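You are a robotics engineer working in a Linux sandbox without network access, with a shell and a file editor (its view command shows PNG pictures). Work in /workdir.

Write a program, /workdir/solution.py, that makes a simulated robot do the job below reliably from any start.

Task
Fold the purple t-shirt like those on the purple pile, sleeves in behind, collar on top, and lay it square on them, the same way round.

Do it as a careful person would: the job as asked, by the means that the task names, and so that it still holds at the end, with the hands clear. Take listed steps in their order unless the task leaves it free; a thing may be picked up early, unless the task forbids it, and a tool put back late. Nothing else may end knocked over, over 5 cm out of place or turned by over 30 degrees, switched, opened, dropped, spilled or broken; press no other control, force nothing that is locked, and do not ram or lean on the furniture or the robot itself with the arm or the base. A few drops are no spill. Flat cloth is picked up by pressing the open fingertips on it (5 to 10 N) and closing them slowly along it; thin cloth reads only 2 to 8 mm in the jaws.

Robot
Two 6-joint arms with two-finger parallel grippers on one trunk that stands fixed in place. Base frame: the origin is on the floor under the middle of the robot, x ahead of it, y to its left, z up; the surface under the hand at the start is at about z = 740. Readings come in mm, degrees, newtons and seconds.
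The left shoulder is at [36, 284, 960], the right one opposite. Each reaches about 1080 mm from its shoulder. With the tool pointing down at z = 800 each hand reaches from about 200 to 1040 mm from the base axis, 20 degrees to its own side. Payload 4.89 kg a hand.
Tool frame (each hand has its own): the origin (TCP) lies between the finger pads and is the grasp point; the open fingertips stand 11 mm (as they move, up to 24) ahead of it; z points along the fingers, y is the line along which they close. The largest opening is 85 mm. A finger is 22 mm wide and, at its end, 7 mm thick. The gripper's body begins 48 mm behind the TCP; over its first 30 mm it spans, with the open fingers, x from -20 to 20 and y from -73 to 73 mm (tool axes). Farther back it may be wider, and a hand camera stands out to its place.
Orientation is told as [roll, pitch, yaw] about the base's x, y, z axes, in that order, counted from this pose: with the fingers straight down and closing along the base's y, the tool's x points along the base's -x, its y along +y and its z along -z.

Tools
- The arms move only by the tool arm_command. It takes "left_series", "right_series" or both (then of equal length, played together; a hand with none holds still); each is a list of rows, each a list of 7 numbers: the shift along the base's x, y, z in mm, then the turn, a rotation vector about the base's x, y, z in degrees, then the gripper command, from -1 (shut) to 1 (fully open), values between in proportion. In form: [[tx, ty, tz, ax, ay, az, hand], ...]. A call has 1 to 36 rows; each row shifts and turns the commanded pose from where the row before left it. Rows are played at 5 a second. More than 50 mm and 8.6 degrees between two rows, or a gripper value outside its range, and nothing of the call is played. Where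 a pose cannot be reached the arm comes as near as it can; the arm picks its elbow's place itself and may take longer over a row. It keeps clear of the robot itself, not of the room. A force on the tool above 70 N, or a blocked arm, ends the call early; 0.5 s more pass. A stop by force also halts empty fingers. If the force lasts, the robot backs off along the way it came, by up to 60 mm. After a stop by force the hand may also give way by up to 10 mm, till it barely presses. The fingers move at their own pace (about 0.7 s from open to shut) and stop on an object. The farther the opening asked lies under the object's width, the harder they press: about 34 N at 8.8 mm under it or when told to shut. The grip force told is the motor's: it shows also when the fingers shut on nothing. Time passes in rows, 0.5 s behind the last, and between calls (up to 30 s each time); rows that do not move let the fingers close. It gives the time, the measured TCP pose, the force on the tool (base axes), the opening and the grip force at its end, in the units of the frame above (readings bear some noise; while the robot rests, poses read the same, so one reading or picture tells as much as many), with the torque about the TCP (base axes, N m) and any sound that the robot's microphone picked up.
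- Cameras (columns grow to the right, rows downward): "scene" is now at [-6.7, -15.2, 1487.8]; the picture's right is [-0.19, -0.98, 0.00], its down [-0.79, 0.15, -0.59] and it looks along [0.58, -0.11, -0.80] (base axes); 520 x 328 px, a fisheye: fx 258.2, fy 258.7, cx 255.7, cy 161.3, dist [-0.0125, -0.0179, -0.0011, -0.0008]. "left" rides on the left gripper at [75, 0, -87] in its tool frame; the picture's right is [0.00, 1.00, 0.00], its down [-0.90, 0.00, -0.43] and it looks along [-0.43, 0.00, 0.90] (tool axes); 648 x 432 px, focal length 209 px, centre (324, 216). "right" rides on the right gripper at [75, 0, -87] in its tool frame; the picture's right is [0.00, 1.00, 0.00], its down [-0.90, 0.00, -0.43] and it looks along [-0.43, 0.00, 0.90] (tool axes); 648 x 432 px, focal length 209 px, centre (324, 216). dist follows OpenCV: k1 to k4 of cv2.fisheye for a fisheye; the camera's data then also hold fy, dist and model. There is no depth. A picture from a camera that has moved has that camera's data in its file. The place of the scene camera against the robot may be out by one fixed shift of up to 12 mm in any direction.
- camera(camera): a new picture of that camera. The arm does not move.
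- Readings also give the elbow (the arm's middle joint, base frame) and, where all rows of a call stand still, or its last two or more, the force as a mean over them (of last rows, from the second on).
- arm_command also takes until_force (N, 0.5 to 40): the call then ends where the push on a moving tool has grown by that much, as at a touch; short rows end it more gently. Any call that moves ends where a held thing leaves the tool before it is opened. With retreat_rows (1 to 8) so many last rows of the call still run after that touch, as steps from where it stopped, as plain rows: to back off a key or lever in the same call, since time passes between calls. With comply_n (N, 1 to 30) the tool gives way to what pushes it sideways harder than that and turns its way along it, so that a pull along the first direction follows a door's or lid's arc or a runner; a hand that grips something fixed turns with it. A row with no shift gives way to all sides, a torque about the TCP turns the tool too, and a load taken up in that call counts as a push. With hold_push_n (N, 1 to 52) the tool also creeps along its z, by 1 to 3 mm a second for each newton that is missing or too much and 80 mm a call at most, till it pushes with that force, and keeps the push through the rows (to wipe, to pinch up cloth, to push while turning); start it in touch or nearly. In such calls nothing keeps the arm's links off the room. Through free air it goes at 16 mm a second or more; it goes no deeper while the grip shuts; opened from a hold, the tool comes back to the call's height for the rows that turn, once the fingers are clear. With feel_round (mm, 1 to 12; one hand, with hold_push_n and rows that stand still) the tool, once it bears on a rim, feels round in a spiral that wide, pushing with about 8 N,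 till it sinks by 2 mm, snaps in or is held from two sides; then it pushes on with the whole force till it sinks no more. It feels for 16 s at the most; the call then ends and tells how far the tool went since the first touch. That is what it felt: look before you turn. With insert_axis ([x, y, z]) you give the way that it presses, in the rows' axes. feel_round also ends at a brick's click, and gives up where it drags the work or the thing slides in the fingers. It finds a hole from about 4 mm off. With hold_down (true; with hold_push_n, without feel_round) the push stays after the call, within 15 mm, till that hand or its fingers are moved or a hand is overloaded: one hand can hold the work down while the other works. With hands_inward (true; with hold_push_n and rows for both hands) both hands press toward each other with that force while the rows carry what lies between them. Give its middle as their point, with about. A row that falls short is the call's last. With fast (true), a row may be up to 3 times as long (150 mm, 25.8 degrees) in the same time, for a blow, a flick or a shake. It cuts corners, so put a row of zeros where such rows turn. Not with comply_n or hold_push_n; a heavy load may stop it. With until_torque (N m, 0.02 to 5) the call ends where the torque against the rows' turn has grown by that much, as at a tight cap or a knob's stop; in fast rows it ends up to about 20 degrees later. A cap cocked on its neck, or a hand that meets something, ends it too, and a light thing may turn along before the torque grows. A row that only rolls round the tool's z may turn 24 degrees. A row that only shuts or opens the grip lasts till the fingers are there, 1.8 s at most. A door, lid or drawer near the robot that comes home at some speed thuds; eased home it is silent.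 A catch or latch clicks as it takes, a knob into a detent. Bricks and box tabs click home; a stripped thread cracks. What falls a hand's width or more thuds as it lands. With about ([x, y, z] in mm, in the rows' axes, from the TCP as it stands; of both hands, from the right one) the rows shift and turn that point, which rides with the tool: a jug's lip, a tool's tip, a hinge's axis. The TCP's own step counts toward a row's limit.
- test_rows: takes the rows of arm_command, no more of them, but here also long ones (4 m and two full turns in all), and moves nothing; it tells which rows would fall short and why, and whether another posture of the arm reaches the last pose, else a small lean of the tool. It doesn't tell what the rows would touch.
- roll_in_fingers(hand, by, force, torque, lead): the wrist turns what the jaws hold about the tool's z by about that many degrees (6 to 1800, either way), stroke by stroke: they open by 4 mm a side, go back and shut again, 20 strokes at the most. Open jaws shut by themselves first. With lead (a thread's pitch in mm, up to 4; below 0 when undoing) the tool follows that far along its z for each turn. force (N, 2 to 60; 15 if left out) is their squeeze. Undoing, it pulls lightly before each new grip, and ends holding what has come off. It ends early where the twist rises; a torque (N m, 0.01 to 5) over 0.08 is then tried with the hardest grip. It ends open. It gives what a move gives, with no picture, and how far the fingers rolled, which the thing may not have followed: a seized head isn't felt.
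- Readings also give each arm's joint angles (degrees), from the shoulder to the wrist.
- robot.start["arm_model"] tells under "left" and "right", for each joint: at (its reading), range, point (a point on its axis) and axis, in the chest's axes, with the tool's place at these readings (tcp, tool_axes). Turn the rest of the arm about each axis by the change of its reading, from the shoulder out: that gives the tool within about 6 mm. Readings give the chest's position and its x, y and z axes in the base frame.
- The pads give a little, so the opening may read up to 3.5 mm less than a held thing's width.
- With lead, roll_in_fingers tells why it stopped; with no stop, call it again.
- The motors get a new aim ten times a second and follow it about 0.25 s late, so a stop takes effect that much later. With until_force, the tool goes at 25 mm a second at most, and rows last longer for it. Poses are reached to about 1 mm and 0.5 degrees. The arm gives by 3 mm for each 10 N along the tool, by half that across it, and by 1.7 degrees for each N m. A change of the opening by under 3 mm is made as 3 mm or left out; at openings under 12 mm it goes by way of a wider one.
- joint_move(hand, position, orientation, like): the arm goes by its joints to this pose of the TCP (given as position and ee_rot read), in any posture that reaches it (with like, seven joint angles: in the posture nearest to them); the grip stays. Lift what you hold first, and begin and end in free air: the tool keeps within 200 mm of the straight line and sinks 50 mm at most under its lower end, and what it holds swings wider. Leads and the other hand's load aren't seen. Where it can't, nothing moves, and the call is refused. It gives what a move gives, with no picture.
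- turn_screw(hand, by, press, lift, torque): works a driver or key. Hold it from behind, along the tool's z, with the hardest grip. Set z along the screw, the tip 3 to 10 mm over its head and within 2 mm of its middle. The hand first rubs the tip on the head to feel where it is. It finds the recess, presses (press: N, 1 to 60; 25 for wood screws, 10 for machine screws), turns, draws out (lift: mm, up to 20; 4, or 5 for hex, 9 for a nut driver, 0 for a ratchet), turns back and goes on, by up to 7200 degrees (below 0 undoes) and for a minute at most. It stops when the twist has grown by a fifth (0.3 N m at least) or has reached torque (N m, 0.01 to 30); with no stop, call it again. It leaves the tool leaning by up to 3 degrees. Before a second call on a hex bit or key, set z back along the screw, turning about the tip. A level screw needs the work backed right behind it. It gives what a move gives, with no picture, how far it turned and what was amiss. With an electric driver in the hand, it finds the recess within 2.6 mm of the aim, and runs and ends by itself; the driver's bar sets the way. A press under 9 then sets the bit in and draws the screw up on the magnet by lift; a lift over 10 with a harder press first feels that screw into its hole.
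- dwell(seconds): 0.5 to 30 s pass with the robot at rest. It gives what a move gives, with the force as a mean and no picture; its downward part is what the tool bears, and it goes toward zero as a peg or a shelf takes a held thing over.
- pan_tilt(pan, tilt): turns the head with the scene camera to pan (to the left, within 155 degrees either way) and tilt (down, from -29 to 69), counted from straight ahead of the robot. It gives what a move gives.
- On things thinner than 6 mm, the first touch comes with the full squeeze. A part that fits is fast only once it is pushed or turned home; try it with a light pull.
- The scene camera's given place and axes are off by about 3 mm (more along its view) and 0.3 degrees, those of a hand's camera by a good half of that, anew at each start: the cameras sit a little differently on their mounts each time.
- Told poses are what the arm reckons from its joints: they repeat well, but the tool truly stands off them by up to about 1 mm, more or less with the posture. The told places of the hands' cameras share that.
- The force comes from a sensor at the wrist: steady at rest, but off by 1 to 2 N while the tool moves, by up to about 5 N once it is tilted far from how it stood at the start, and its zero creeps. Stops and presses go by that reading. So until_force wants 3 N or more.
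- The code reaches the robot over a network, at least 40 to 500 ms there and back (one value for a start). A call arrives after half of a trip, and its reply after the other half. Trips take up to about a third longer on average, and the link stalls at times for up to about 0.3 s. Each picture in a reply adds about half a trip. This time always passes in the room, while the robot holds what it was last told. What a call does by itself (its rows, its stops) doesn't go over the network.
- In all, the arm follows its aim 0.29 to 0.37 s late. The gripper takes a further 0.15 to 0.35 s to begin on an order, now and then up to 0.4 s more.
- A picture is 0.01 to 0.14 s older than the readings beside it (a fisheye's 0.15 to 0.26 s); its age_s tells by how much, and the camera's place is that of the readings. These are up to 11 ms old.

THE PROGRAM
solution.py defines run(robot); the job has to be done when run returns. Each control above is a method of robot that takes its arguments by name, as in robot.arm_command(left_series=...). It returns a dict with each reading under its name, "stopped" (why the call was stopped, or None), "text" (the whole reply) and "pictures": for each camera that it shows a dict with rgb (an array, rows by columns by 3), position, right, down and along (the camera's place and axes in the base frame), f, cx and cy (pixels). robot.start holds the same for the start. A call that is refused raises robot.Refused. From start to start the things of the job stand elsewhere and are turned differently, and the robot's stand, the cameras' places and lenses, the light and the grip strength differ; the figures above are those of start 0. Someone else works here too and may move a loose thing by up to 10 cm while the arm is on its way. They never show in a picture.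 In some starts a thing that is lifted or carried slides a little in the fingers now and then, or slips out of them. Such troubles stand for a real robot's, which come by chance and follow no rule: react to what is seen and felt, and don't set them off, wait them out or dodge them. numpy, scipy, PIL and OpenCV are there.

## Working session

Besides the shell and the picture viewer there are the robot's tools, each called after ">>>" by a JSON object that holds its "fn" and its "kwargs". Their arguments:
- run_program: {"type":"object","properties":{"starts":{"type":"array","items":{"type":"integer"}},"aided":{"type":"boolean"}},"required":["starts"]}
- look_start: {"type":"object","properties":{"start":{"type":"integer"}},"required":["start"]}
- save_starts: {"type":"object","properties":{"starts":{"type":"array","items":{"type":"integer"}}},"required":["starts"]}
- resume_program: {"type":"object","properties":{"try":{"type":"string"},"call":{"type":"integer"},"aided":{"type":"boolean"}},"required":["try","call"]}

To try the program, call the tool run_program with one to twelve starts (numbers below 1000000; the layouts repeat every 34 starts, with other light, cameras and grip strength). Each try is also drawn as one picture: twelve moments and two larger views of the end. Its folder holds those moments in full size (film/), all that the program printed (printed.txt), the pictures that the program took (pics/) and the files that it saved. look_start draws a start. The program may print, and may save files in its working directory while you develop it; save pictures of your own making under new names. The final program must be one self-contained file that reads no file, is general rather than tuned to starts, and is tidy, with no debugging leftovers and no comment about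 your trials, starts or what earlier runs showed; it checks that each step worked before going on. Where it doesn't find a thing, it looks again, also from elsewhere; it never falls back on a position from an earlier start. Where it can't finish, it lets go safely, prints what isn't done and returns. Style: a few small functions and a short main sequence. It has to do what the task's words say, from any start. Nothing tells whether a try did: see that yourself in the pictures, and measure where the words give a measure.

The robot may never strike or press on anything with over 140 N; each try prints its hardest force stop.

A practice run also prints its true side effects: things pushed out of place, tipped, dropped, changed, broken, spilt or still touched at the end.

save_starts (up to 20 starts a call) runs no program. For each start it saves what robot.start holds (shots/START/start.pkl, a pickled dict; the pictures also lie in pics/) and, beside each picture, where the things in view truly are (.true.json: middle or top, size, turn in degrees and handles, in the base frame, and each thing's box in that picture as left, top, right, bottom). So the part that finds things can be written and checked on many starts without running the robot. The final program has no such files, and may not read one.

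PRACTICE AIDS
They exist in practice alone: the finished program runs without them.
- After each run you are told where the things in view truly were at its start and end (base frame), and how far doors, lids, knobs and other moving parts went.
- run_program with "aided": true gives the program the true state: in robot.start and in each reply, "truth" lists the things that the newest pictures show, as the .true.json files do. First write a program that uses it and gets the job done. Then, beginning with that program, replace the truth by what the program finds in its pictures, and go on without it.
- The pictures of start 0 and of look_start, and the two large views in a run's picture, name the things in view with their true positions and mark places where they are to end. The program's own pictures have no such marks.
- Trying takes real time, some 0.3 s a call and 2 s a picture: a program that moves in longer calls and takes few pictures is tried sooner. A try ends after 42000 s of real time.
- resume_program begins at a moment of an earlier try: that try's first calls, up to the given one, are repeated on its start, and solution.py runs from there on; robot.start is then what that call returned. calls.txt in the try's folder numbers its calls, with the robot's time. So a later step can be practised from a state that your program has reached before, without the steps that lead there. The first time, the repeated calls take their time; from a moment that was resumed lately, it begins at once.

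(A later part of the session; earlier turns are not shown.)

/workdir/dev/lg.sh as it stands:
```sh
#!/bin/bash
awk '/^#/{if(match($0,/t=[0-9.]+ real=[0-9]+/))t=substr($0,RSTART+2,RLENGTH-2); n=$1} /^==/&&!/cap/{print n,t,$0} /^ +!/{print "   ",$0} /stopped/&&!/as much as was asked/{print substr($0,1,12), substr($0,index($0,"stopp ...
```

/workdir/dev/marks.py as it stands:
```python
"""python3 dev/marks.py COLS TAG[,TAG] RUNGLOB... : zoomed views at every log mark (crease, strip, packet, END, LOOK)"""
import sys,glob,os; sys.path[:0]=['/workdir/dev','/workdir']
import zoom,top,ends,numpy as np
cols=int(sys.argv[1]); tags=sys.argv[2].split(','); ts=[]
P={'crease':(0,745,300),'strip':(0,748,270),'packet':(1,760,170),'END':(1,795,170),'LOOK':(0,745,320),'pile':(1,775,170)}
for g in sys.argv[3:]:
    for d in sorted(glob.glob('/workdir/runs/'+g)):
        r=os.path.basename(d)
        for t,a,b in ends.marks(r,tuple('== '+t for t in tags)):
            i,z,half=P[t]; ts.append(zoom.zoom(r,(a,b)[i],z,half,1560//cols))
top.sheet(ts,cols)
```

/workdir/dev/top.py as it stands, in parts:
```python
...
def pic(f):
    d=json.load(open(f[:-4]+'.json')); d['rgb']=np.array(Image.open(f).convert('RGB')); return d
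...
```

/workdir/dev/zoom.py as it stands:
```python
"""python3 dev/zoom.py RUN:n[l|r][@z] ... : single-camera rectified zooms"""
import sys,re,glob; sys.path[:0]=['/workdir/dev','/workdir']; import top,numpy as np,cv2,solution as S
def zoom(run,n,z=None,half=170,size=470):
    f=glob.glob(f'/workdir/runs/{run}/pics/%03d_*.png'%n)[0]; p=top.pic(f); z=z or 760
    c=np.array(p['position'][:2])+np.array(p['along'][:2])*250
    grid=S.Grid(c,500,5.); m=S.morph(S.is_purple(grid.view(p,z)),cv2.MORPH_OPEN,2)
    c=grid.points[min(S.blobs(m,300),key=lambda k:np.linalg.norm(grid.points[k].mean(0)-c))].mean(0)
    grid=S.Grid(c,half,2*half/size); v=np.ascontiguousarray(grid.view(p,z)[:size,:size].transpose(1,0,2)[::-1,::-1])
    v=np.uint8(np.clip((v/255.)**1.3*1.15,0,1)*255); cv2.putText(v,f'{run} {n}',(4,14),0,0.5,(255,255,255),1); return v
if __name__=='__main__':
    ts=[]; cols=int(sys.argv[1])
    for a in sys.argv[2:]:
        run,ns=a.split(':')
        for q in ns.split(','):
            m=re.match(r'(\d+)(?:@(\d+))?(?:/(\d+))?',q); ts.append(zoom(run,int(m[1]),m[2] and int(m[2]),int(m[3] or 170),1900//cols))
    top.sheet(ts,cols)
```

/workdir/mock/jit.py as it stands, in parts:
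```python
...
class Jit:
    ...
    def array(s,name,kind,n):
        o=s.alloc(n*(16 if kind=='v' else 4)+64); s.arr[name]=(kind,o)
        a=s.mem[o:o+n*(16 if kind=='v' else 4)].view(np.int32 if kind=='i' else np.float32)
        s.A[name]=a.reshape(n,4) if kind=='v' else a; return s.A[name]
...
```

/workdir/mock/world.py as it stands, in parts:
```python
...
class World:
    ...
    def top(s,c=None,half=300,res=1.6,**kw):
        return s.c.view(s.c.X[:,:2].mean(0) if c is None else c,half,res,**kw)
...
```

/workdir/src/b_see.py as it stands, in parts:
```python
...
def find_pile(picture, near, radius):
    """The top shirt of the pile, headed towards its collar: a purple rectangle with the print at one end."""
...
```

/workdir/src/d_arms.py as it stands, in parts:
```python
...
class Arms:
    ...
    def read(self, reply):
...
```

```bash
cd /workdir && cat dev/seq.py | head -40; python3 dev/seq.py '022_*' | cut -c1-300; dev/lg.sh 022_start241 190; sed -n 183,260p runs/022_start241/log.txt | cut -c1-210
```

```text
"""python3 dev/seq.py RUNGLOB...: one line per run: hangs (S shoulders, D side, H hem, A any, P apart) with doubts, and fold outcomes"""
import sys,glob,re
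N={'455':'S','400':'D','490':'H','510':'A'}
for g in sys.argv[1:]:
  for f in sorted(glob.glob(f'/workdir/runs/{g}/log.txt')):
    s=''; t=''
    for l in open(f):
        m=re.search(r' t=([\d.]+) real=(\d+)',l)
        if m: t=m[1]+'/'+m[2]
        if not l.startswith('=='): continue
        w=l.split()
        if w[1]=='holds':
            m=re.search(r'\(([\d.]+), (\d+)\)',l); s+=' '+(N[m[2]]+'%.0f'%float(m[1]) if m else 'one')
        elif w[1]=='lay': s+='' if w[-2]==w[-3] else '!'
        elif w[1]=='apart': s+=' P'
        elif w[1]=='plan': s+=' [1'
        elif w[1]=='grips': s+='2'
        elif w[1]=='slide': s+='3'
        elif w[1]=='op4': s+='4'
        elif w[1]=='END': s+=' OK]' if l.strip().endswith('[]') else ' bad]'
        elif w[1]=='TROUBLE': s+=' x:'+''.join(x[0] for x in w[2:])+']'
        elif w[1]=='missed': s+='m'
    print(f[14:-8].replace('_start',' '),s,' |',t)
022 240  A9 H8 x:tcsoahws] A8 x:thwsotwttc] S3 [1 x:tosdnlf] D5 D5 [123 x:tsinfs] P  | 360.6/5104
022 241  A9 H5 [12 x:tsanfs] A9 [1234 OK]  | 371.4/4507
022 242  A8 H7 D9 [1234 OK] P [1234 OK]  | 393.8/5441
022 243  A8 H5 S4 [12 x:tsanfs] A9 D5 [1234 OK]  | 359.5/5017
022 244  A8 H7 D9 [1234 OK]  | 291.8/3811
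022 245  A9 H5 D5 [1234 OK] P P  | 317.2/5041
022 246  A8 S4 [1 x:tosdnlf] D5 D5 S4 [1234 OK]  | 311.3/4560
022 247  A8 H4 [1234 OK] P P P  | 297.5/5169
022 248  A8 H4 S5 H3 D4 [1234 OK]  | 293.6/4644
022 249  A8 H6 S4 [1 x:tcsoahws] D4 D4 D4 D5 [1234 OK]  | 360.0/5119
#10 20.6/30 LOOK area 34775.0 print 1237.5 support 267 Box(([1095.2, -344.9]), 162.28)
#10 20.6/30 holds [(8.7, 510)]
#15 51.9/515 print pixels 750
#15 51.9/515 lay 0.5 Box(([958.2, 1.6]), 180) -1 -1 285.84
#22 64.2/852 LOOK area 112762.5 print 4556.25 support 466 Box(([630. , 144.6]), -31.05)
#22 64.2/852 holds [(5.0, 490), (8.4, 400), (10.2, 400), (10.9, 510), (11.6, 510)]
#27 79.0/1073 print pixels 3
#27 79.0/1073 lay 1.6 Box(([ 680., -371.]), 75) 1 1 234.13
#34 96.3/1317 LOOK area 129531.25 print 3781.25 support 601 Box(([ 636.8, -420.4]), 84.69)
#34 96.3/1317 side 1 [0.9 1.5 2. 1. 4.4 0.6]
#34 96.3/1317 side -1 [0. 0. 0.8 1. 0.1 0.6]
#34 96.3/1317 plan 4.97 Box(([ 830.8, -272.3]), 130) -1 ['left', 'right']
#36 107.8/1491 op1 reads [3.7, 4.4]
#43 121.9/1762 crease -0.02 113 bent 3.2
#43 121.9/1762 second: nape [450. 111.] 0.96 seam 238 hem -17 tip [ 343. -266.] creases 0.02
#43 121.9/1762 grips ('left', 'right') [ 327. -152. 5. -15.] [338. 120. 5. -4.]
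#52 146.9/2222 strip Box(([ 703.5, -118.6]), 128.85, length=456.40, width=217.58) out 17.0 off [225.8 -2.9] widths [246. 222. 216. 220. 218.]
#52 146.9/2222 TROUBLE the sides are not folded straight
 ! left hand out of reach, approached as far as the arm can: row 1 (row 1: joint 3 at its end (1 is at the shoulder); short by 5.0 mm and 0.0 degrees)
#59 153.0/2231 LOOK area 101875.0 print 0.0 support 477 Box(([603. , 94.8]), 309.75)
#59 153.0/2231 holds [(9.1, 510), (9.6, 510)]
#64 171.1/2663 print pixels 558
#64 171.1/2663 lay 0.3 Box(([958.2, 1.6]), 180) -1 -1 417.88
#71 185.2/2892 LOOK area 153068.75 print 5175.0 support 1009 Box(([ 837.2, -209.6]), 85.63)
#71 185.2/2892 side 1 [0. 0. 0.2 0.7 0.3 0.8]
#71 185.2/2892 side -1 [0.4 0. 0.2 0.7 7.4 0.8]
#71 185.2/2892 plan 2.47 Box(([ 956.5, -198.4]), 140) 1 ['left', 'right']
#73 193.4/2954 op1 reads [2.2, 3.7]
#80 207.8/3133 crease 0.02 -119 bent 0.5
#80 207.8/3133 second: nape [457. 99.] 0.89 seam 223 hem -17 tip [355. 256.] creases 0.00
#80 207.8/3133 grips ('left', 'right') [348. 144. 5. 14.] [ 353. -118. 5. 5.]
#89 229.3/3332 strip Box(([799.3, -48.3]), 140.39, length=461.09, width=202.39) out 18.0 off [229.5 1. ] widths [226. 201. 204. 203. 206.]
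#91 240.1/3454 slide 225 held {'left': array([429.1, -77.9]), 'right': array([421.3, 78.9])} op3 reads {'left': 7.0, 'right': 4.8} op2 side right
#94 243.9/3521 hem [-1. 13.] 205 2
#101 252.7/3634 faults: moon [-45. 12.] turn -4 out 14 creases 0.00
#101 252.7/3634 packet Box(([724.4, -10.2]), 319.26, length=230.82, width=214.53) []
#103 arm_co stopped in row 26 (right hand): the force on the tool passed its limit at 96 N (the readings are from after the stop); t
#106 270.3/3649 pushed Box(([ 728.7, -683.8]), -0.28, length=213.08, width=198.31)
#111 288.7/3667 pushed Box(([ 694. , -397.9]), 3.91, length=214.08, width=196.22)
#113 298.4/3682 pile Box(([ 693.4, -397.8]), 3.75, length=214.22, width=196.18)
#113 298.4/3682 corners {'left': array([102.4, 82. ]), 'right': array([ 96.9, -82. ])}
#115 308.2/3812 op4 reads [10.4, 8.9]
#127 333.7/4380 faults: moon [-39. 10.] turn -3 out 14 creases 0.00
#127 333.7/4380 END []
#130 339.6/4387 side view [ 0 0 34 35 35 33 34 34 34 34 34 32 32 34 34 31 30 29 28 28 28 29 31 26 24] 35.0
#136 360.9/4493 pushed Box(([ 689.1, -641.2]), 352.63, length=234.78, width=233.67)
#99 camera left
#100 camera right
#101 camera scene
== faults: moon [-45.  12.] turn -4 out 14 creases 0.006
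== packet Box(centre=array([724.4, -10.2]), heading=319.2657220268538, length=230.8264178031055, width=214.53785855674113) []
#102 arm_co  t=257.1 real=3639 l(439 449 1181|-0 -0 -0|F 0 0 0|o 84.7) r(710 -117 1192|0 0 90|F 0 -0 0|o 85.1) 
#103 arm_co  t=263.2 real=3643 l(440 449 1181|0 0 -0|F -0 0 0|o 84.7) r(705 -773 790|-0 0 -90|F -1 0 2|o 85.1) stopped in row 26 (right hand): the force on the tool passed its limit at 96 N (the readings are fr
#104 arm_co  t=264.8 real=3646 l(440 448 1181|0 0 -0|F 1 -0 0|o 84.7) r(705 -798 930|-0 0 -90|F 1 0 0|o 85.1) 
#105 arm_co  t=270.3 real=3649 l(440 449 1181|0 0 -0|F 0 -0 1|o 84.7) r(701 -589 1012|-0 0 90|F 0 -0 -0|o 85.1) 
#106 camera right
== pushed Box(centre=array([ 728.7, -683.8]), heading=-0.28511447569337384, length=213.082410949813, width=198.31379590328643)
#107 arm_co  t=276.9 real=3655 l(440 449 1181|0 0 -0|F 0 -0 1|o 84.7) r(731 -837 756|0 0 -89|F 0 -0 0|o 85.1) 
#108 arm_co  t=281.6 real=3662 l(440 449 1181|0 0 -0|F 0 -0 0|o 84.7) r(696 -512 754|0 -0 -89|F -0 -1 -0|o 85.1) 
#109 arm_co  t=283.2 real=3663 l(440 448 1181|0 0 -0|F -0 0 0|o 84.7) r(696 -537 894|0 0 -89|F 0 -0 -0|o 85.1) 
#110 arm_co  t=288.7 real=3667 l(440 449 1181|0 0 -0|F 0 0 0|o 84.7) r(696 -369 1010|-0 0 90|F 0 -1 0|o 85.1) 
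#111 camera right
== pushed Box(centre=array([ 694. , -397.9]), heading=3.913578618168026, length=214.08936348368292, width=196.22398154080005)
#112 arm_co  t=298.4 real=3682 l(440 448 1181|0 0 -0|F -1 0 0|o 84.7) r(694 -368 1013|-0 0 90|F -0 -0 -0|o 85.1) 
#113 camera right
== pile Box(centre=array([ 693.4, -397.8]), heading=3.757849949817418, length=214.2291830603617, width=196.18839120839317)
== corners {'left': array([102.4,  82. ]), 'right': array([ 96.9, -82. ])}
#114 arm_co  t=303.9 real=3692 l(836 1 781|-6 -0 -131|F -0 -0 1|o 64.0) r(725 -118 780|6 -0 49|F 0 -0 -0|o 64.4) 
     T 825 -39 742 | 703 -158 747 | 743 6 751 | 718 -63 749 N 811 -82 742 {'centre': [721.0, -2.0, 752.0], 'corners': [[567.0, -17.0, 757.0], [710.0, -157.0, 754.0], [870.0, -7.0, 752.0], [706.0, 148.0, 759.0]]
#115 arm_co  t=308.2 real=3812 l(836 2 771|-6 0 -131|F -1 0 10|o 10.4) r(726 -118 769|7 -0 49|F -1 2 12|o 8.9) 
     T 817 -35 758 | 721 -157 757 | 755 -3 750 | 733 -73 747 N 801 -71 745 {'centre': [733.0, -12.0, 753.0], 'corners': [[586.0, -32.0, 765.0], [721.0, -157.0, 757.0], [867.0, 24.0, 751.0], [726.0, 132.0, 755.0
== op4 reads [10.4, 8.9]
#116 arm_co  t=311.6 real=3921 l(713 107 1020|-0 -0 -131|F -0 -0 -0|o 9.6) r(600 -14 1020|-0 0 49|F 1 0 -0|o 8.5) 
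     T 693 70 1007 | 596 -50 1014 | 676 64 943 | 619 23 975 N 677 32 997 {'centre': [653.0, 53.0, 932.0], 'corners': [[556.0, -11.0, 850.0], [592.0, -53.0, 999.0], [745.0, 128.0, 999.0], [688.0, 156.0, 850.0]],
#117 arm_co  t=315.5 real=4035 l(567 -321 1037|8 -9 -87|F 0 -1 -0|o 9.2) r(576 -488 1040|-0 0 93|F 0 0 -0|o 8.1) 
     T 585 -362 1029 | 600 -515 1031 | 574 -383 961 | 562 -450 993 N 598 -399 1019 {'centre': [569.0, -407.0, 949.0], 'corners': [[530.0, -312.0, 861.0], [547.0, -523.0, 869.0], [599.0, -521.0, 1016.0], [580.0,
#118 camera scene
#119 arm_co  t=319.8 real=4197 l(742 -304 821|14 -20 -89|F -1 -1 3|o 9.2) r(759 -475 819|20 -0 94|F 0 -0 1|o 8.1) 
     T 762 -344 821 | 779 -501 794 | 698 -373 788 | 730 -435 793 N 775 -378 805 {'centre': [687.0, -396.0, 796.0], 'corners': [[582.0, -296.0, 796.0], [592.0, -514.0, 806.0], [779.0, -501.0, 794.0], [760.0, -27
#120 arm_co  t=321.3 real=4252 l(742 -304 819|14 -20 -88|F 2 -1 2|o 40.3) r(759 -475 818|20 -0 94|F 0 -0 0|o 40.0) 
     T 776 -344 806 | 781 -503 790 | 696 -374 788 | 729 -437 793 N 789 -382 788 {'centre': [687.0, -396.0, 795.0], 'corners': [[580.0, -296.0, 793.0], [590.0, -514.0, 803.0], [781.0, -503.0, 790.0], [761.0, -27
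#121 arm_co  t=322.9 real=4297 l(731 -294 930|18 -16 -89|F 0 -1 0|o 40.3) r(763 -475 932|0 0 94|F 0 -0 0|o 40.0) 
     T 781 -348 788 | 784 -503 782 | 696 -374 788 | 730 -437 792 N 801 -389 786 {'centre': [689.0, -396.0, 794.0], 'corners': [[579.0, -297.0, 792.0], [589.0, -514.0, 803.0], [784.0, -503.0, 782.0], [784.0, -28
#122 arm_co  t=327.2 real=4307 l(758 -308 847|-20 -20 7|F 0 -0 1|o 30.3) r(777 -470 848|-0 0 -21|F 0 0 0|o 30.0) 
#123 arm_co  t=328.6 real=4345 l(759 -309 820|-20 -20 7|F 0 0 6|o 30.3) r(776 -470 820|-0 -0 -21|F 0 0 1|o 30.0) 
     T 782 -346 785 | 779 -504 771 | 696 -374 788 | 730 -436 792 N 802 -385 787 {'centre': [689.0, -396.0, 793.0], 'corners': [[579.0, -297.0, 792.0], [589.0, -514.0, 803.0], [789.0, -498.0, 786.0], [793.0, -28
#124 arm_co  t=330.0 real=4378 l(757 -307 917|-21 -21 8|F -0 -1 1|o 30.3) r(776 -471 922|0 0 -21|F 0 0 -0|o 30.0) 
     T 781 -346 784 | 779 -503 772 | 696 -374 788 | 730 -436 791 N 802 -385 787 {'centre': [689.0, -396.0, 794.0], 'corners': [[579.0, -297.0, 792.0], [589.0, -514.0, 803.0], [785.0, -501.0, 779.0], [794.0, -28
#125 arm_co  t=333.7 real=4380 l(643 -216 1192|16 -12 -92|F 0 -1 1|o 85.1) r(693 -528 1192|-0 0 90|F 0 0 -0|o 84.7) 
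#126 camera left
#127 camera right
== faults: moon [-39.  10.] turn -3 out 14 creases 0.009
== END []
#128 arm_co  t=337.5 real=4385 l(564 -232 864|-1 -65 -52|F -2 -2 3|o 85.1) r(694 -528 1192|-0 0 90|F 0 -0 0|o 84.7) 
#129 camera left
#130 arm_co  t=339.6 real=4387 l(566 -231 1064|-1 -65 -52|F -2 -3 2|o 85.1) r(694 -528 1192|-0 0 90|F 1 -0 0|o 84.7) 
== side view [ 0  0 34 35 35 33 34 34 34 34 34 32 32 34 34 31 30 29 28 28 28 29 31 26 24] 35.0
#131 arm_co  t=343.4 real=4390 l(440 449 1182|-0 -0 -0|F 1 0 0|o 85.1) r(694 -528 1192|-0 0 90|F 0 0 0|o 84.7) 
#132 arm_co  t=349.6 real=4394 l(440 449 1182|0 -0 -0|F 0 0 0|o 85.1) r(691 -236 758|-0 -25 -89|F 1 -0 1|o 84.7) 
#133 arm_co  t=353.8 real=4480 l(440 449 1182|0 -0 -0|F 0 0 0|o 85.1) r(698 -526 762|0 -25 -89|F 0 6 10|o 87.0) 
     T 785 -610 784 | 754 -765 772 | 696 -622 788 | 718 -689 791 N 799 -652 787 {'centre': [685.0, -641.0, 793.0], 'corners': [[564.0, -738.0, 803.0], [760.0, -763.0, 779.0], [810.0, -551.0, 788.0], [596.0, -52
#134 arm_co  t=355.4 real=4490 l(440 449 1182|0 -0 -0|F 0 -0 1|o 85.1) r(698 -503 898|0 -25 -89|F 1 -0 -0|o 84.7) 
     T 785 -610 784 | 754 -765 772 | 696 -622 788 | 718 -689 791 N 799 -652 787 {'centre': [685.0, -641.0, 793.0], 'corners': [[564.0, -738.0, 803.0], [760.0, -763.0, 779.0], [810.0, -551.0, 788.0], [595.0, -52
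#135 arm_co  t=360.9 real=4493 l(440 449 1182|0 -0 -0|F 0 -0 1|o 85.1) r(700 -620 1012|0 0 90|F 0 0 -0|o 84.7) 
#136 camera right
== pushed Box(centre=array([ 689.1, -641.2]), heading=352.63391757694023, length=234.78901189514994, width=233.67075756438967)
#137 arm_co  t=371.4 real=4507 l(440 450 1182|0 -0 -0|F 0 0 1|o 85.1) r(440 -449 1181|0 -0 0|F 0 -0 0|o 84.7) 
```

```bash
cd /workdir && cat dev/top.py | head -30; cat dev/ends.py | head -20; cat > /tmp/p1.py <<'E'
import sys,glob,os,re; sys.path[:0]=['/workdir/dev','/workdir/mock','/workdir']
import top,numpy as np,solution as S
from layouts import all_layouts
for d in sorted(glob.glob('/workdir/runs/022_*')):
    r=os.path.basename(d); L=open(d+'/log.txt').read().split('\n'); P=None; out=[]
    for i,l in enumerate(L):
        if l.startswith('     P') and '[(' in l: P=eval(l[7:])
        m=re.match(r'#(\d+) camera scene',l)
        if m and P:
            if L[i+1].startswith('     P') and '[(' in L[i+1]: P=eval(L[i+1][7:])
            f=glob.glob(f'{d}/pics/%03d_scene.png'%int(m[1]))
            if not f: continue
            c=np.array(P[0][0][:2]); b=S.find_pile(top.pic(f[0]),c,150)
            out.append('%s:%s'%(m[1],'-' if b is None else '%.0f'%np.linalg.norm(b.centre-c)))
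    print(r,' '.join(out))
E
python3 /tmp/p1.py
```

```text
"""top views of a run: python3 dev/top.py RUN  -> /tmp/m.png (each hand-camera look, rectified)"""
import sys,glob,json,os,re,numpy as np,cv2
from PIL import Image
sys.path.insert(0,'/workdir'); import solution as S
def pic(f):
    d=json.load(open(f[:-4]+'.json')); d['rgb']=np.array(Image.open(f).convert('RGB')); return d
def tiles(run,half=300,step=1.5,last=None):
    fs=sorted(glob.glob(f'/workdir/runs/{run}/pics/*_left.png')); out=[]
    for f in fs[-last:] if last else fs:
        n=int(os.path.basename(f)[:3]); g=f.replace('%03d_left'%n,'%03d_right'%(n+1))
        if not os.path.exists(g): continue
        ps=[pic(f),pic(g)]
        c=np.mean([p['position'][:2] for p in ps],0)
        grid=S.Grid(c,500,5.); m=S.morph(S.is_purple(grid.view(ps[0],750))&S.is_purple(grid.view(ps[1],750)),cv2.MORPH_OPEN,2)
        b=S.blobs(m,50)
        if b: c=grid.points[min(b,key=lambda k:np.linalg.norm(grid.points[k].mean(0)-c))].mean(0)
        grid=S.Grid(c,half,step); z=790 if f==fs[-1] and len(sys.argv)>3 else 748
        vs=[grid.view(p,z) for p in ps]; w=np.linalg.norm(grid.points-ps[0]['position'][:2],axis=-1)<np.linalg.norm(grid.points-ps[1]['position'][:2],axis=-1)
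        v=np.where(w[...,None],vs[0],vs[1]); v=np.ascontiguousarray(v.transpose(1,0,2)[::-1,::-1])
        cv2.putText(v,f'{run} {n}',(4,14),0,0.45,(255,255,255),1); out.append(v)
    return out
def sheet(ts,cols):
    while len(ts)%cols: ts.append(np.zeros_like(ts[0]))
    Image.fromarray(np.vstack([np.hstack(ts[i:i+cols]) for i in range(0,len(ts),cols)])).save('/tmp/m.png')
if __name__=='__main__':
    sheet(tiles(sys.argv[1],step=1.2),3)
"""python3 dev/ends.py BATCH starts : strip, packet, and both views on the pile"""
import sys,glob,os,re; sys.path[:0]=['/workdir/dev','/workdir']
import zoom,top,numpy as np
def marks(r,tags=('== strip','== packet','== END')):
    files={h:[int(os.path.basename(f)[:3]) for f in sorted(glob.glob(f'/workdir/runs/{r}/pics/*_{h}.png'))][1:] for h in('left','right')}
    k={'left':-1,'right':-1}; out=[]
    for l in open(f'/workdir/runs/{r}/log.txt'):
        m=re.match(r'#(\d+) camera (left|right)',l)
        if m: k[m[2]]+=1
        if l.startswith(tags): out.append((l.split()[1],files['left'][k['left']],files['right'][k['right']]))
    return out
if __name__=='__main__':
    ts=[]
    for n in sys.argv[2:]:
        r='%s_start%s'%(sys.argv[1],n); M={t:(a,b) for t,a,b in marks(r)}
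        for t,i,z,half in(('strip',0,748,270),('packet',1,760,170),('END',0,795,170),('END',1,795,170)):
            ts.append(zoom.zoom(r,M[t][i],z,half,475) if t in M else np.zeros((475,475,3),np.uint8))
    top.sheet(ts,4)
022_start240 2:11 96:10 117:- 141:9
022_start241 2:35 27:- 34:- 43:- 55:-
022_start242 2:13 27:31 34:12
022_start243 2:16 83:18 104:-
022_start244 2:24 52:-
022_start245 2:26 130:-
022_start246 2:4 27:- 34:4 43:8 55:6 62:- 104:-
022_start247 2:7
022_start248 2:2 51:3
022_start249 2:8 27:8 52:8 61:20 73:-
```

```bash
cd /workdir && rm -f /tmp/m.png && python3 dev/onpile.py '022_*' && echo ok
```

```text
ok
```

View /tmp/m.png

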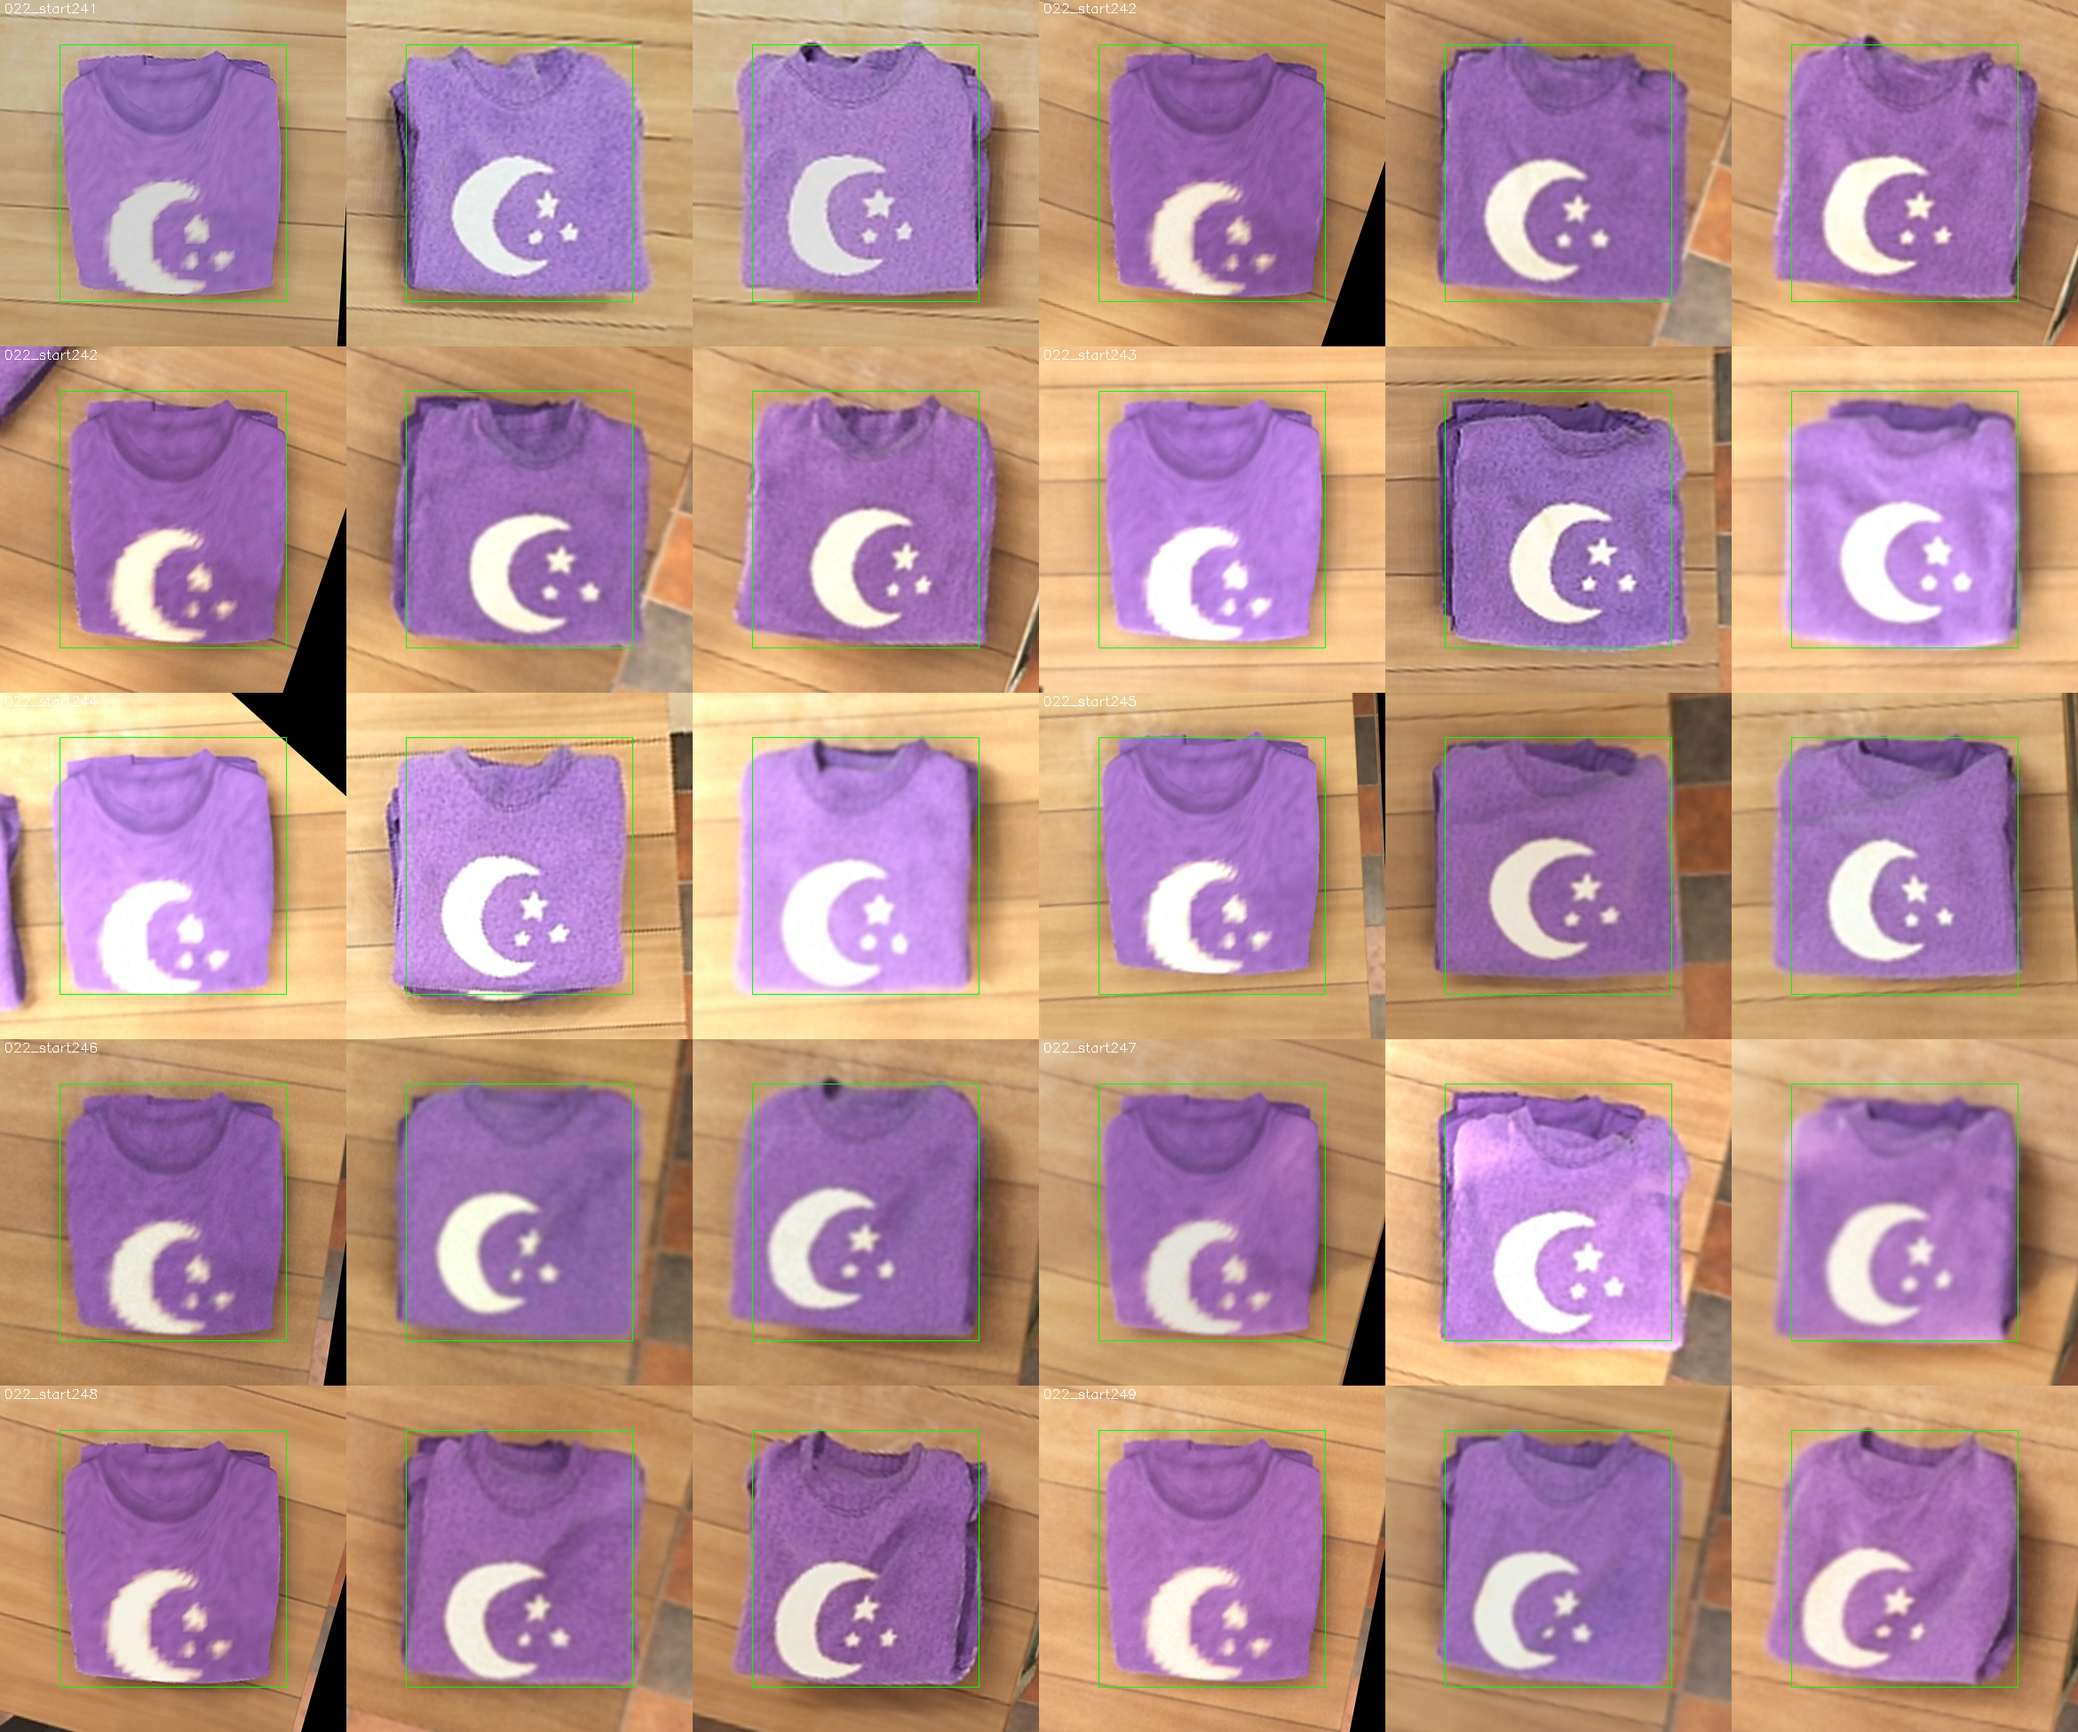

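```bash
cd /workdir && for n in 241 242 243 244 245 246 247 248 249; do echo $n; dev/lg.sh 022_start$n 200 | grep "slide\| hem \|packet\|corners\|op4\|faults\|side view" ; done; rm -f /tmp/m.png; python3 dev/marks.py 4 packet '022_*'
```

```text
241
#43 121.9/1762 second: nape [450. 111.] 0.96 seam 238 hem -17 tip [ 343. -266.] creases 0.02
#80 207.8/3133 second: nape [457. 99.] 0.89 seam 223 hem -17 tip [355. 256.] creases 0.00
#91 240.1/3454 slide 225 held {'left': array([429.1, -77.9]), 'right': array([421.3, 78.9])} op3 reads {'left': 7.0, 'right': 4.8} op2 side right
#94 243.9/3521 hem [-1. 13.] 205 2
#101 252.7/3634 faults: moon [-45. 12.] turn -4 out 14 creases 0.00
#101 252.7/3634 packet Box(([724.4, -10.2]), 319.26, length=230.82, width=214.53) []
#113 298.4/3682 corners {'left': array([102.4, 82. ]), 'right': array([ 96.9, -82. ])}
#115 308.2/3812 op4 reads [10.4, 8.9]
#127 333.7/4380 faults: moon [-39. 10.] turn -3 out 14 creases 0.00
#130 339.6/4387 side view [ 0 0 34 35 35 33 34 34 34 34 34 32 32 34 34 31 30 29 28 28 28 29 31 26 24] 35.0
242
#55 134.6/2151 second: nape [463. 104.] 0.93 seam 241 hem -11 tip [343. 259.] creases 0.01
#66 164.9/2712 slide 150 held {'left': array([428.9, -85.7]), 'right': array([426.4, 80.5])} op3 reads {'left': 4.4, 'right': 6.3} op2 side right
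#69 168.2/2831 hem [-4. 6.] 213 5
#76 178.5/2989 faults: moon [-46. 15.] turn -4 out 12 creases 0.05
#76 178.5/2989 packet Box(([461.4, 225.6]), 422.13, length=223.60, width=219.88) []
#78 182.8/2995 corners {'left': array([106.8, 82. ]), 'right': array([108.7, -82. ])}
#80 191.5/3115 op4 reads [8.5, 7.0]
#92 218.4/3479 faults: moon [-43. 16.] turn -4 out 13 creases 0.04
#95 225.4/3486 side view [ 0 0 0 25 37 40 39 38 37 36 34 33 32 33 32 33 36 34 23 20 21 23 21 21 20] 39.0
#125 297.7/4514 second: nape [441. 112.] 0.96 seam 247 hem -20 tip [ 369. -254.] creases 0.11
#136 328.9/4817 slide 0 held {'left': array([408.8, -82.9]), 'right': array([403.6, 85.8])} op3 reads {'left': 5.2, 'right': 4.1} op2 side left
#139 332.3/4905 hem [1. 3.] 212 -1
#146 343.4/5068 faults: moon [-48. -7.] turn 1 out 12 creases 0.09
#146 343.4/5068 packet Box(([640.4, 19.5]), 337.88, length=221.66, width=224.13) []
#148 347.4/5072 corners {'left': array([97.9, 82. ]), 'right': array([ 96.3, -82. ])}
#150 356.2/5154 op4 reads [9.6, 9.6]
#162 383.3/5432 faults: moon [-48. -6.] turn 2 out 16 creases 0.02
#165 390.4/5439 side view [ 0 0 7 26 34 37 36 34 34 33 32 31 30 29 31 33 33 32 31 31 32 29 29 29 25] 36.0
243
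#55 154.2/2668 second: nape [449. 106.] 0.91 seam 238 hem -7 tip [358. 250.] creases 0.09
#104 261.8/3619 second: nape [463. 99.] 0.91 seam 228 hem -11 tip [344. 254.] creases 0.05
#115 290.2/3913 slide 150 held {'left': array([436.5, -77.8]), 'right': array([430.4, 73.3])} op3 reads {'left': 4.8, 'right': 4.5} op2 side right
#118 293.6/4001 hem [2. 3.] 202 2
#125 303.9/4203 faults: moon [-47. -6.] turn -5 out 11 creases 0.02
#125 303.9/4203 packet Box(([548.7, 253.3]), 420.32, length=240.87, width=202.80) []
#127 308.1/4209 corners {'left': array([102.7, 82. ]), 'right': array([ 95.7, -82. ])}
#129 317.1/4388 op4 reads [8.7, 11.5]
#141 349.1/5008 faults: moon [-42. -10.] turn 2 out 12 creases 0.07
#144 356.0/5015 side view [39 42 41 40 37 35 34 33 32 34 34 38 42 45 43 39 37 35 33 33 33 33 34 35 30] 44.0
244
#61 174.4/2739 second: nape [460. 92.] 0.89 seam 206 hem -9 tip [340. 265.] creases 0.00
#72 203.8/3115 slide 150 held {'left': array([438.6, -84.4]), 'right': array([421.6, 82. ])} op3 reads {'left': 6.5, 'right': 6.5} op2 side right
#75 207.2/3171 hem [5. 6.] 218 6
#82 216.6/3276 faults: moon [-51. 11.] turn -6 out 9 creases 0.0
#82 216.6/3276 packet Box(([781.8, 39. ]), 317.69, length=228.46, width=214.15) []
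#90 243.8/3305 corners {'left': array([105.8, 82. ]), 'right': array([105.8, -82. ])}
#92 253.9/3423 op4 reads [10.8, 10.5]
#104 281.7/3802 faults: moon [-44. 11.] turn -7 out 9 creases 0.00
#107 288.3/3808 side view [13 16 19 19 19 20 23 31 28 25 28 29 28 28 32 21 15 15 17 27 29 25 22 24 24] 31.0
245
#55 134.6/2655 second: nape [462. 100.] 0.93 seam 230 hem -5 tip [351. 260.] creases 0.01
#66 159.5/2995 slide 150 held {'left': array([427.3, -82.5]), 'right': array([426. , 77.8])} op3 reads {'left': 5.2, 'right': 5.2} op2 side right
#69 163.5/3076 hem [-2. 2.] 212 0
#76 172.8/3189 faults: moon [-50. 7.] turn -4 out 10 creases 0.01
#76 172.8/3189 packet Box(([703.1, 180.6]), 410.46, length=230.47, width=222.96) []
#84 195.6/3215 corners {'left': array([97., 82.]), 'right': array([ 96.8, -82. ])}
#86 204.6/3339 op4 reads [11.5, 11.1]
#98 234.0/3717 faults: moon [-44. 8.] turn -1 out 12 creases 0.04
#101 239.5/3724 side view [29 30 30 30 31 32 32 33 34 38 41 42 44 47 44 41 38 33 28 27 29 29 27 27 23] 45.0
246
#43 108.5/1735 second: nape [424. 119.] 0.76 seam 246 hem -10 tip [368. 215.] creases 0.24
#95 224.7/3349 second: nape [458. 98.] 0.89 seam 246 hem -8 tip [357. 242.] creases 0.05
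#106 252.9/3616 slide 0 held {'left': array([430.4, -78.9]), 'right': array([420.2, 78. ])} op3 reads {'left': 3.2, 'right': 6.5} op2 side right
#109 255.7/3667 hem [ 9. -4.] 202 6
#116 265.1/3796 faults: moon [-45. 18.] turn 0 out 11 creases 0.01
#116 265.1/3796 packet Box(([730.9, 158.4]), 342.97, length=227.66, width=215.36) []
#118 268.4/3802 corners {'left': array([105., 82.]), 'right': array([103.7, -82. ])}
#120 277.1/3974 op4 reads [10.8, 8.5]
#132 302.1/4551 faults: moon [-38. 23.] turn -6 out 12 creases 0.01
#135 308.1/4558 side view [ 0 0 0 35 35 36 37 38 38 38 36 35 33 32 34 37 37 31 28 28 27 26 24 23 21] 38.0
247
#43 108.4/1864 second: nape [452. 110.] 0.91 seam 247 hem -5 tip [359. 255.] creases 0.02
#54 134.9/2436 slide 150 held {'left': array([415.6, -78.5]), 'right': array([420.6, 78.5])} op3 reads {'left': 5.1, 'right': 4.5} op2 side right
#57 137.9/2552 hem [0. 7.] 206 2
#64 146.5/2791 faults: moon [-56. 7.] turn -7 out 7 creases 0.04
#64 146.5/2791 packet Box(([488.5, 304. ]), 431.39, length=224.06, width=211.82) []
#66 149.6/2796 corners {'left': array([92.3, 82. ]), 'right': array([ 92.3, -82. ])}
#68 158.6/2968 op4 reads [10.8, 9.9]
#80 186.4/3386 faults: moon [-55. 3.] turn 0 out 9 creases 0.06
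#83 192.0/3393 side view [12 15 26 41 43 43 40 37 35 34 34 33 34 38 43 44 37 33 31 31 29 26 24 20 0] 43.0
248
#79 201.6/3364 second: nape [447. 90.] 0.89 seam 241 hem -14 tip [349. 256.] creases 0.04
#90 230.1/3652 slide 150 held {'left': array([426. , -80.6]), 'right': array([413.8, 79.6])} op3 reads {'left': 4.5, 'right': 6.4} op2 side right
#93 234.3/3737 hem [2. 3.] 206 4
#100 244.6/3898 faults: moon [-65. 17.] turn 19 out 7 creases 0.03
#100 244.6/3898 packet Box(([554.8, 244.3]), 422.79, length=217.49, width=213.82) []
#102 248.4/3903 corners {'left': array([104.4, 82. ]), 'right': array([105., -82.])}
#104 256.8/4049 op4 reads [10.4, 6.4]
#116 284.0/4634 faults: moon [-56. 13.] turn -9 out 6 creases 0.12
#119 290.2/4641 side view [19 21 25 27 25 28 36 42 42 41 39 37 36 37 38 36 34 36 39 39 34 29 26 26 23] 42.0
249
#113 269.8/3804 second: nape [447. 88.] 0.87 seam 242 hem -8 tip [338. 253.] creases 0.12
#124 303.7/4357 slide 150 held {'left': array([420.1, -75.7]), 'right': array([412.4, 76.5])} op3 reads {'left': 4.4, 'right': 6.7} op2 side right
#127 306.8/4444 hem [-6. 11.] 203 0
#134 315.4/4580 faults: moon [-60. 23.] turn -9 out 12 creases 0.02
#134 315.4/4580 packet Box(([516.5, 222.1]), 421.16, length=212.97, width=206.99) []
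#136 318.3/4586 corners {'left': array([92.8, 82. ]), 'right': array([ 92.8, -82. ])}
#138 326.9/4741 op4 reads [14.7, 10.7]
#150 351.4/5112 faults: moon [-51. 23.] turn -8 out 8 creases 0.11
#153 356.8/5117 side view [ 0 0 0 45 47 46 45 43 41 39 36 34 34 36 37 39 40 33 30 32 33 32 29 26 24] 47.0
```

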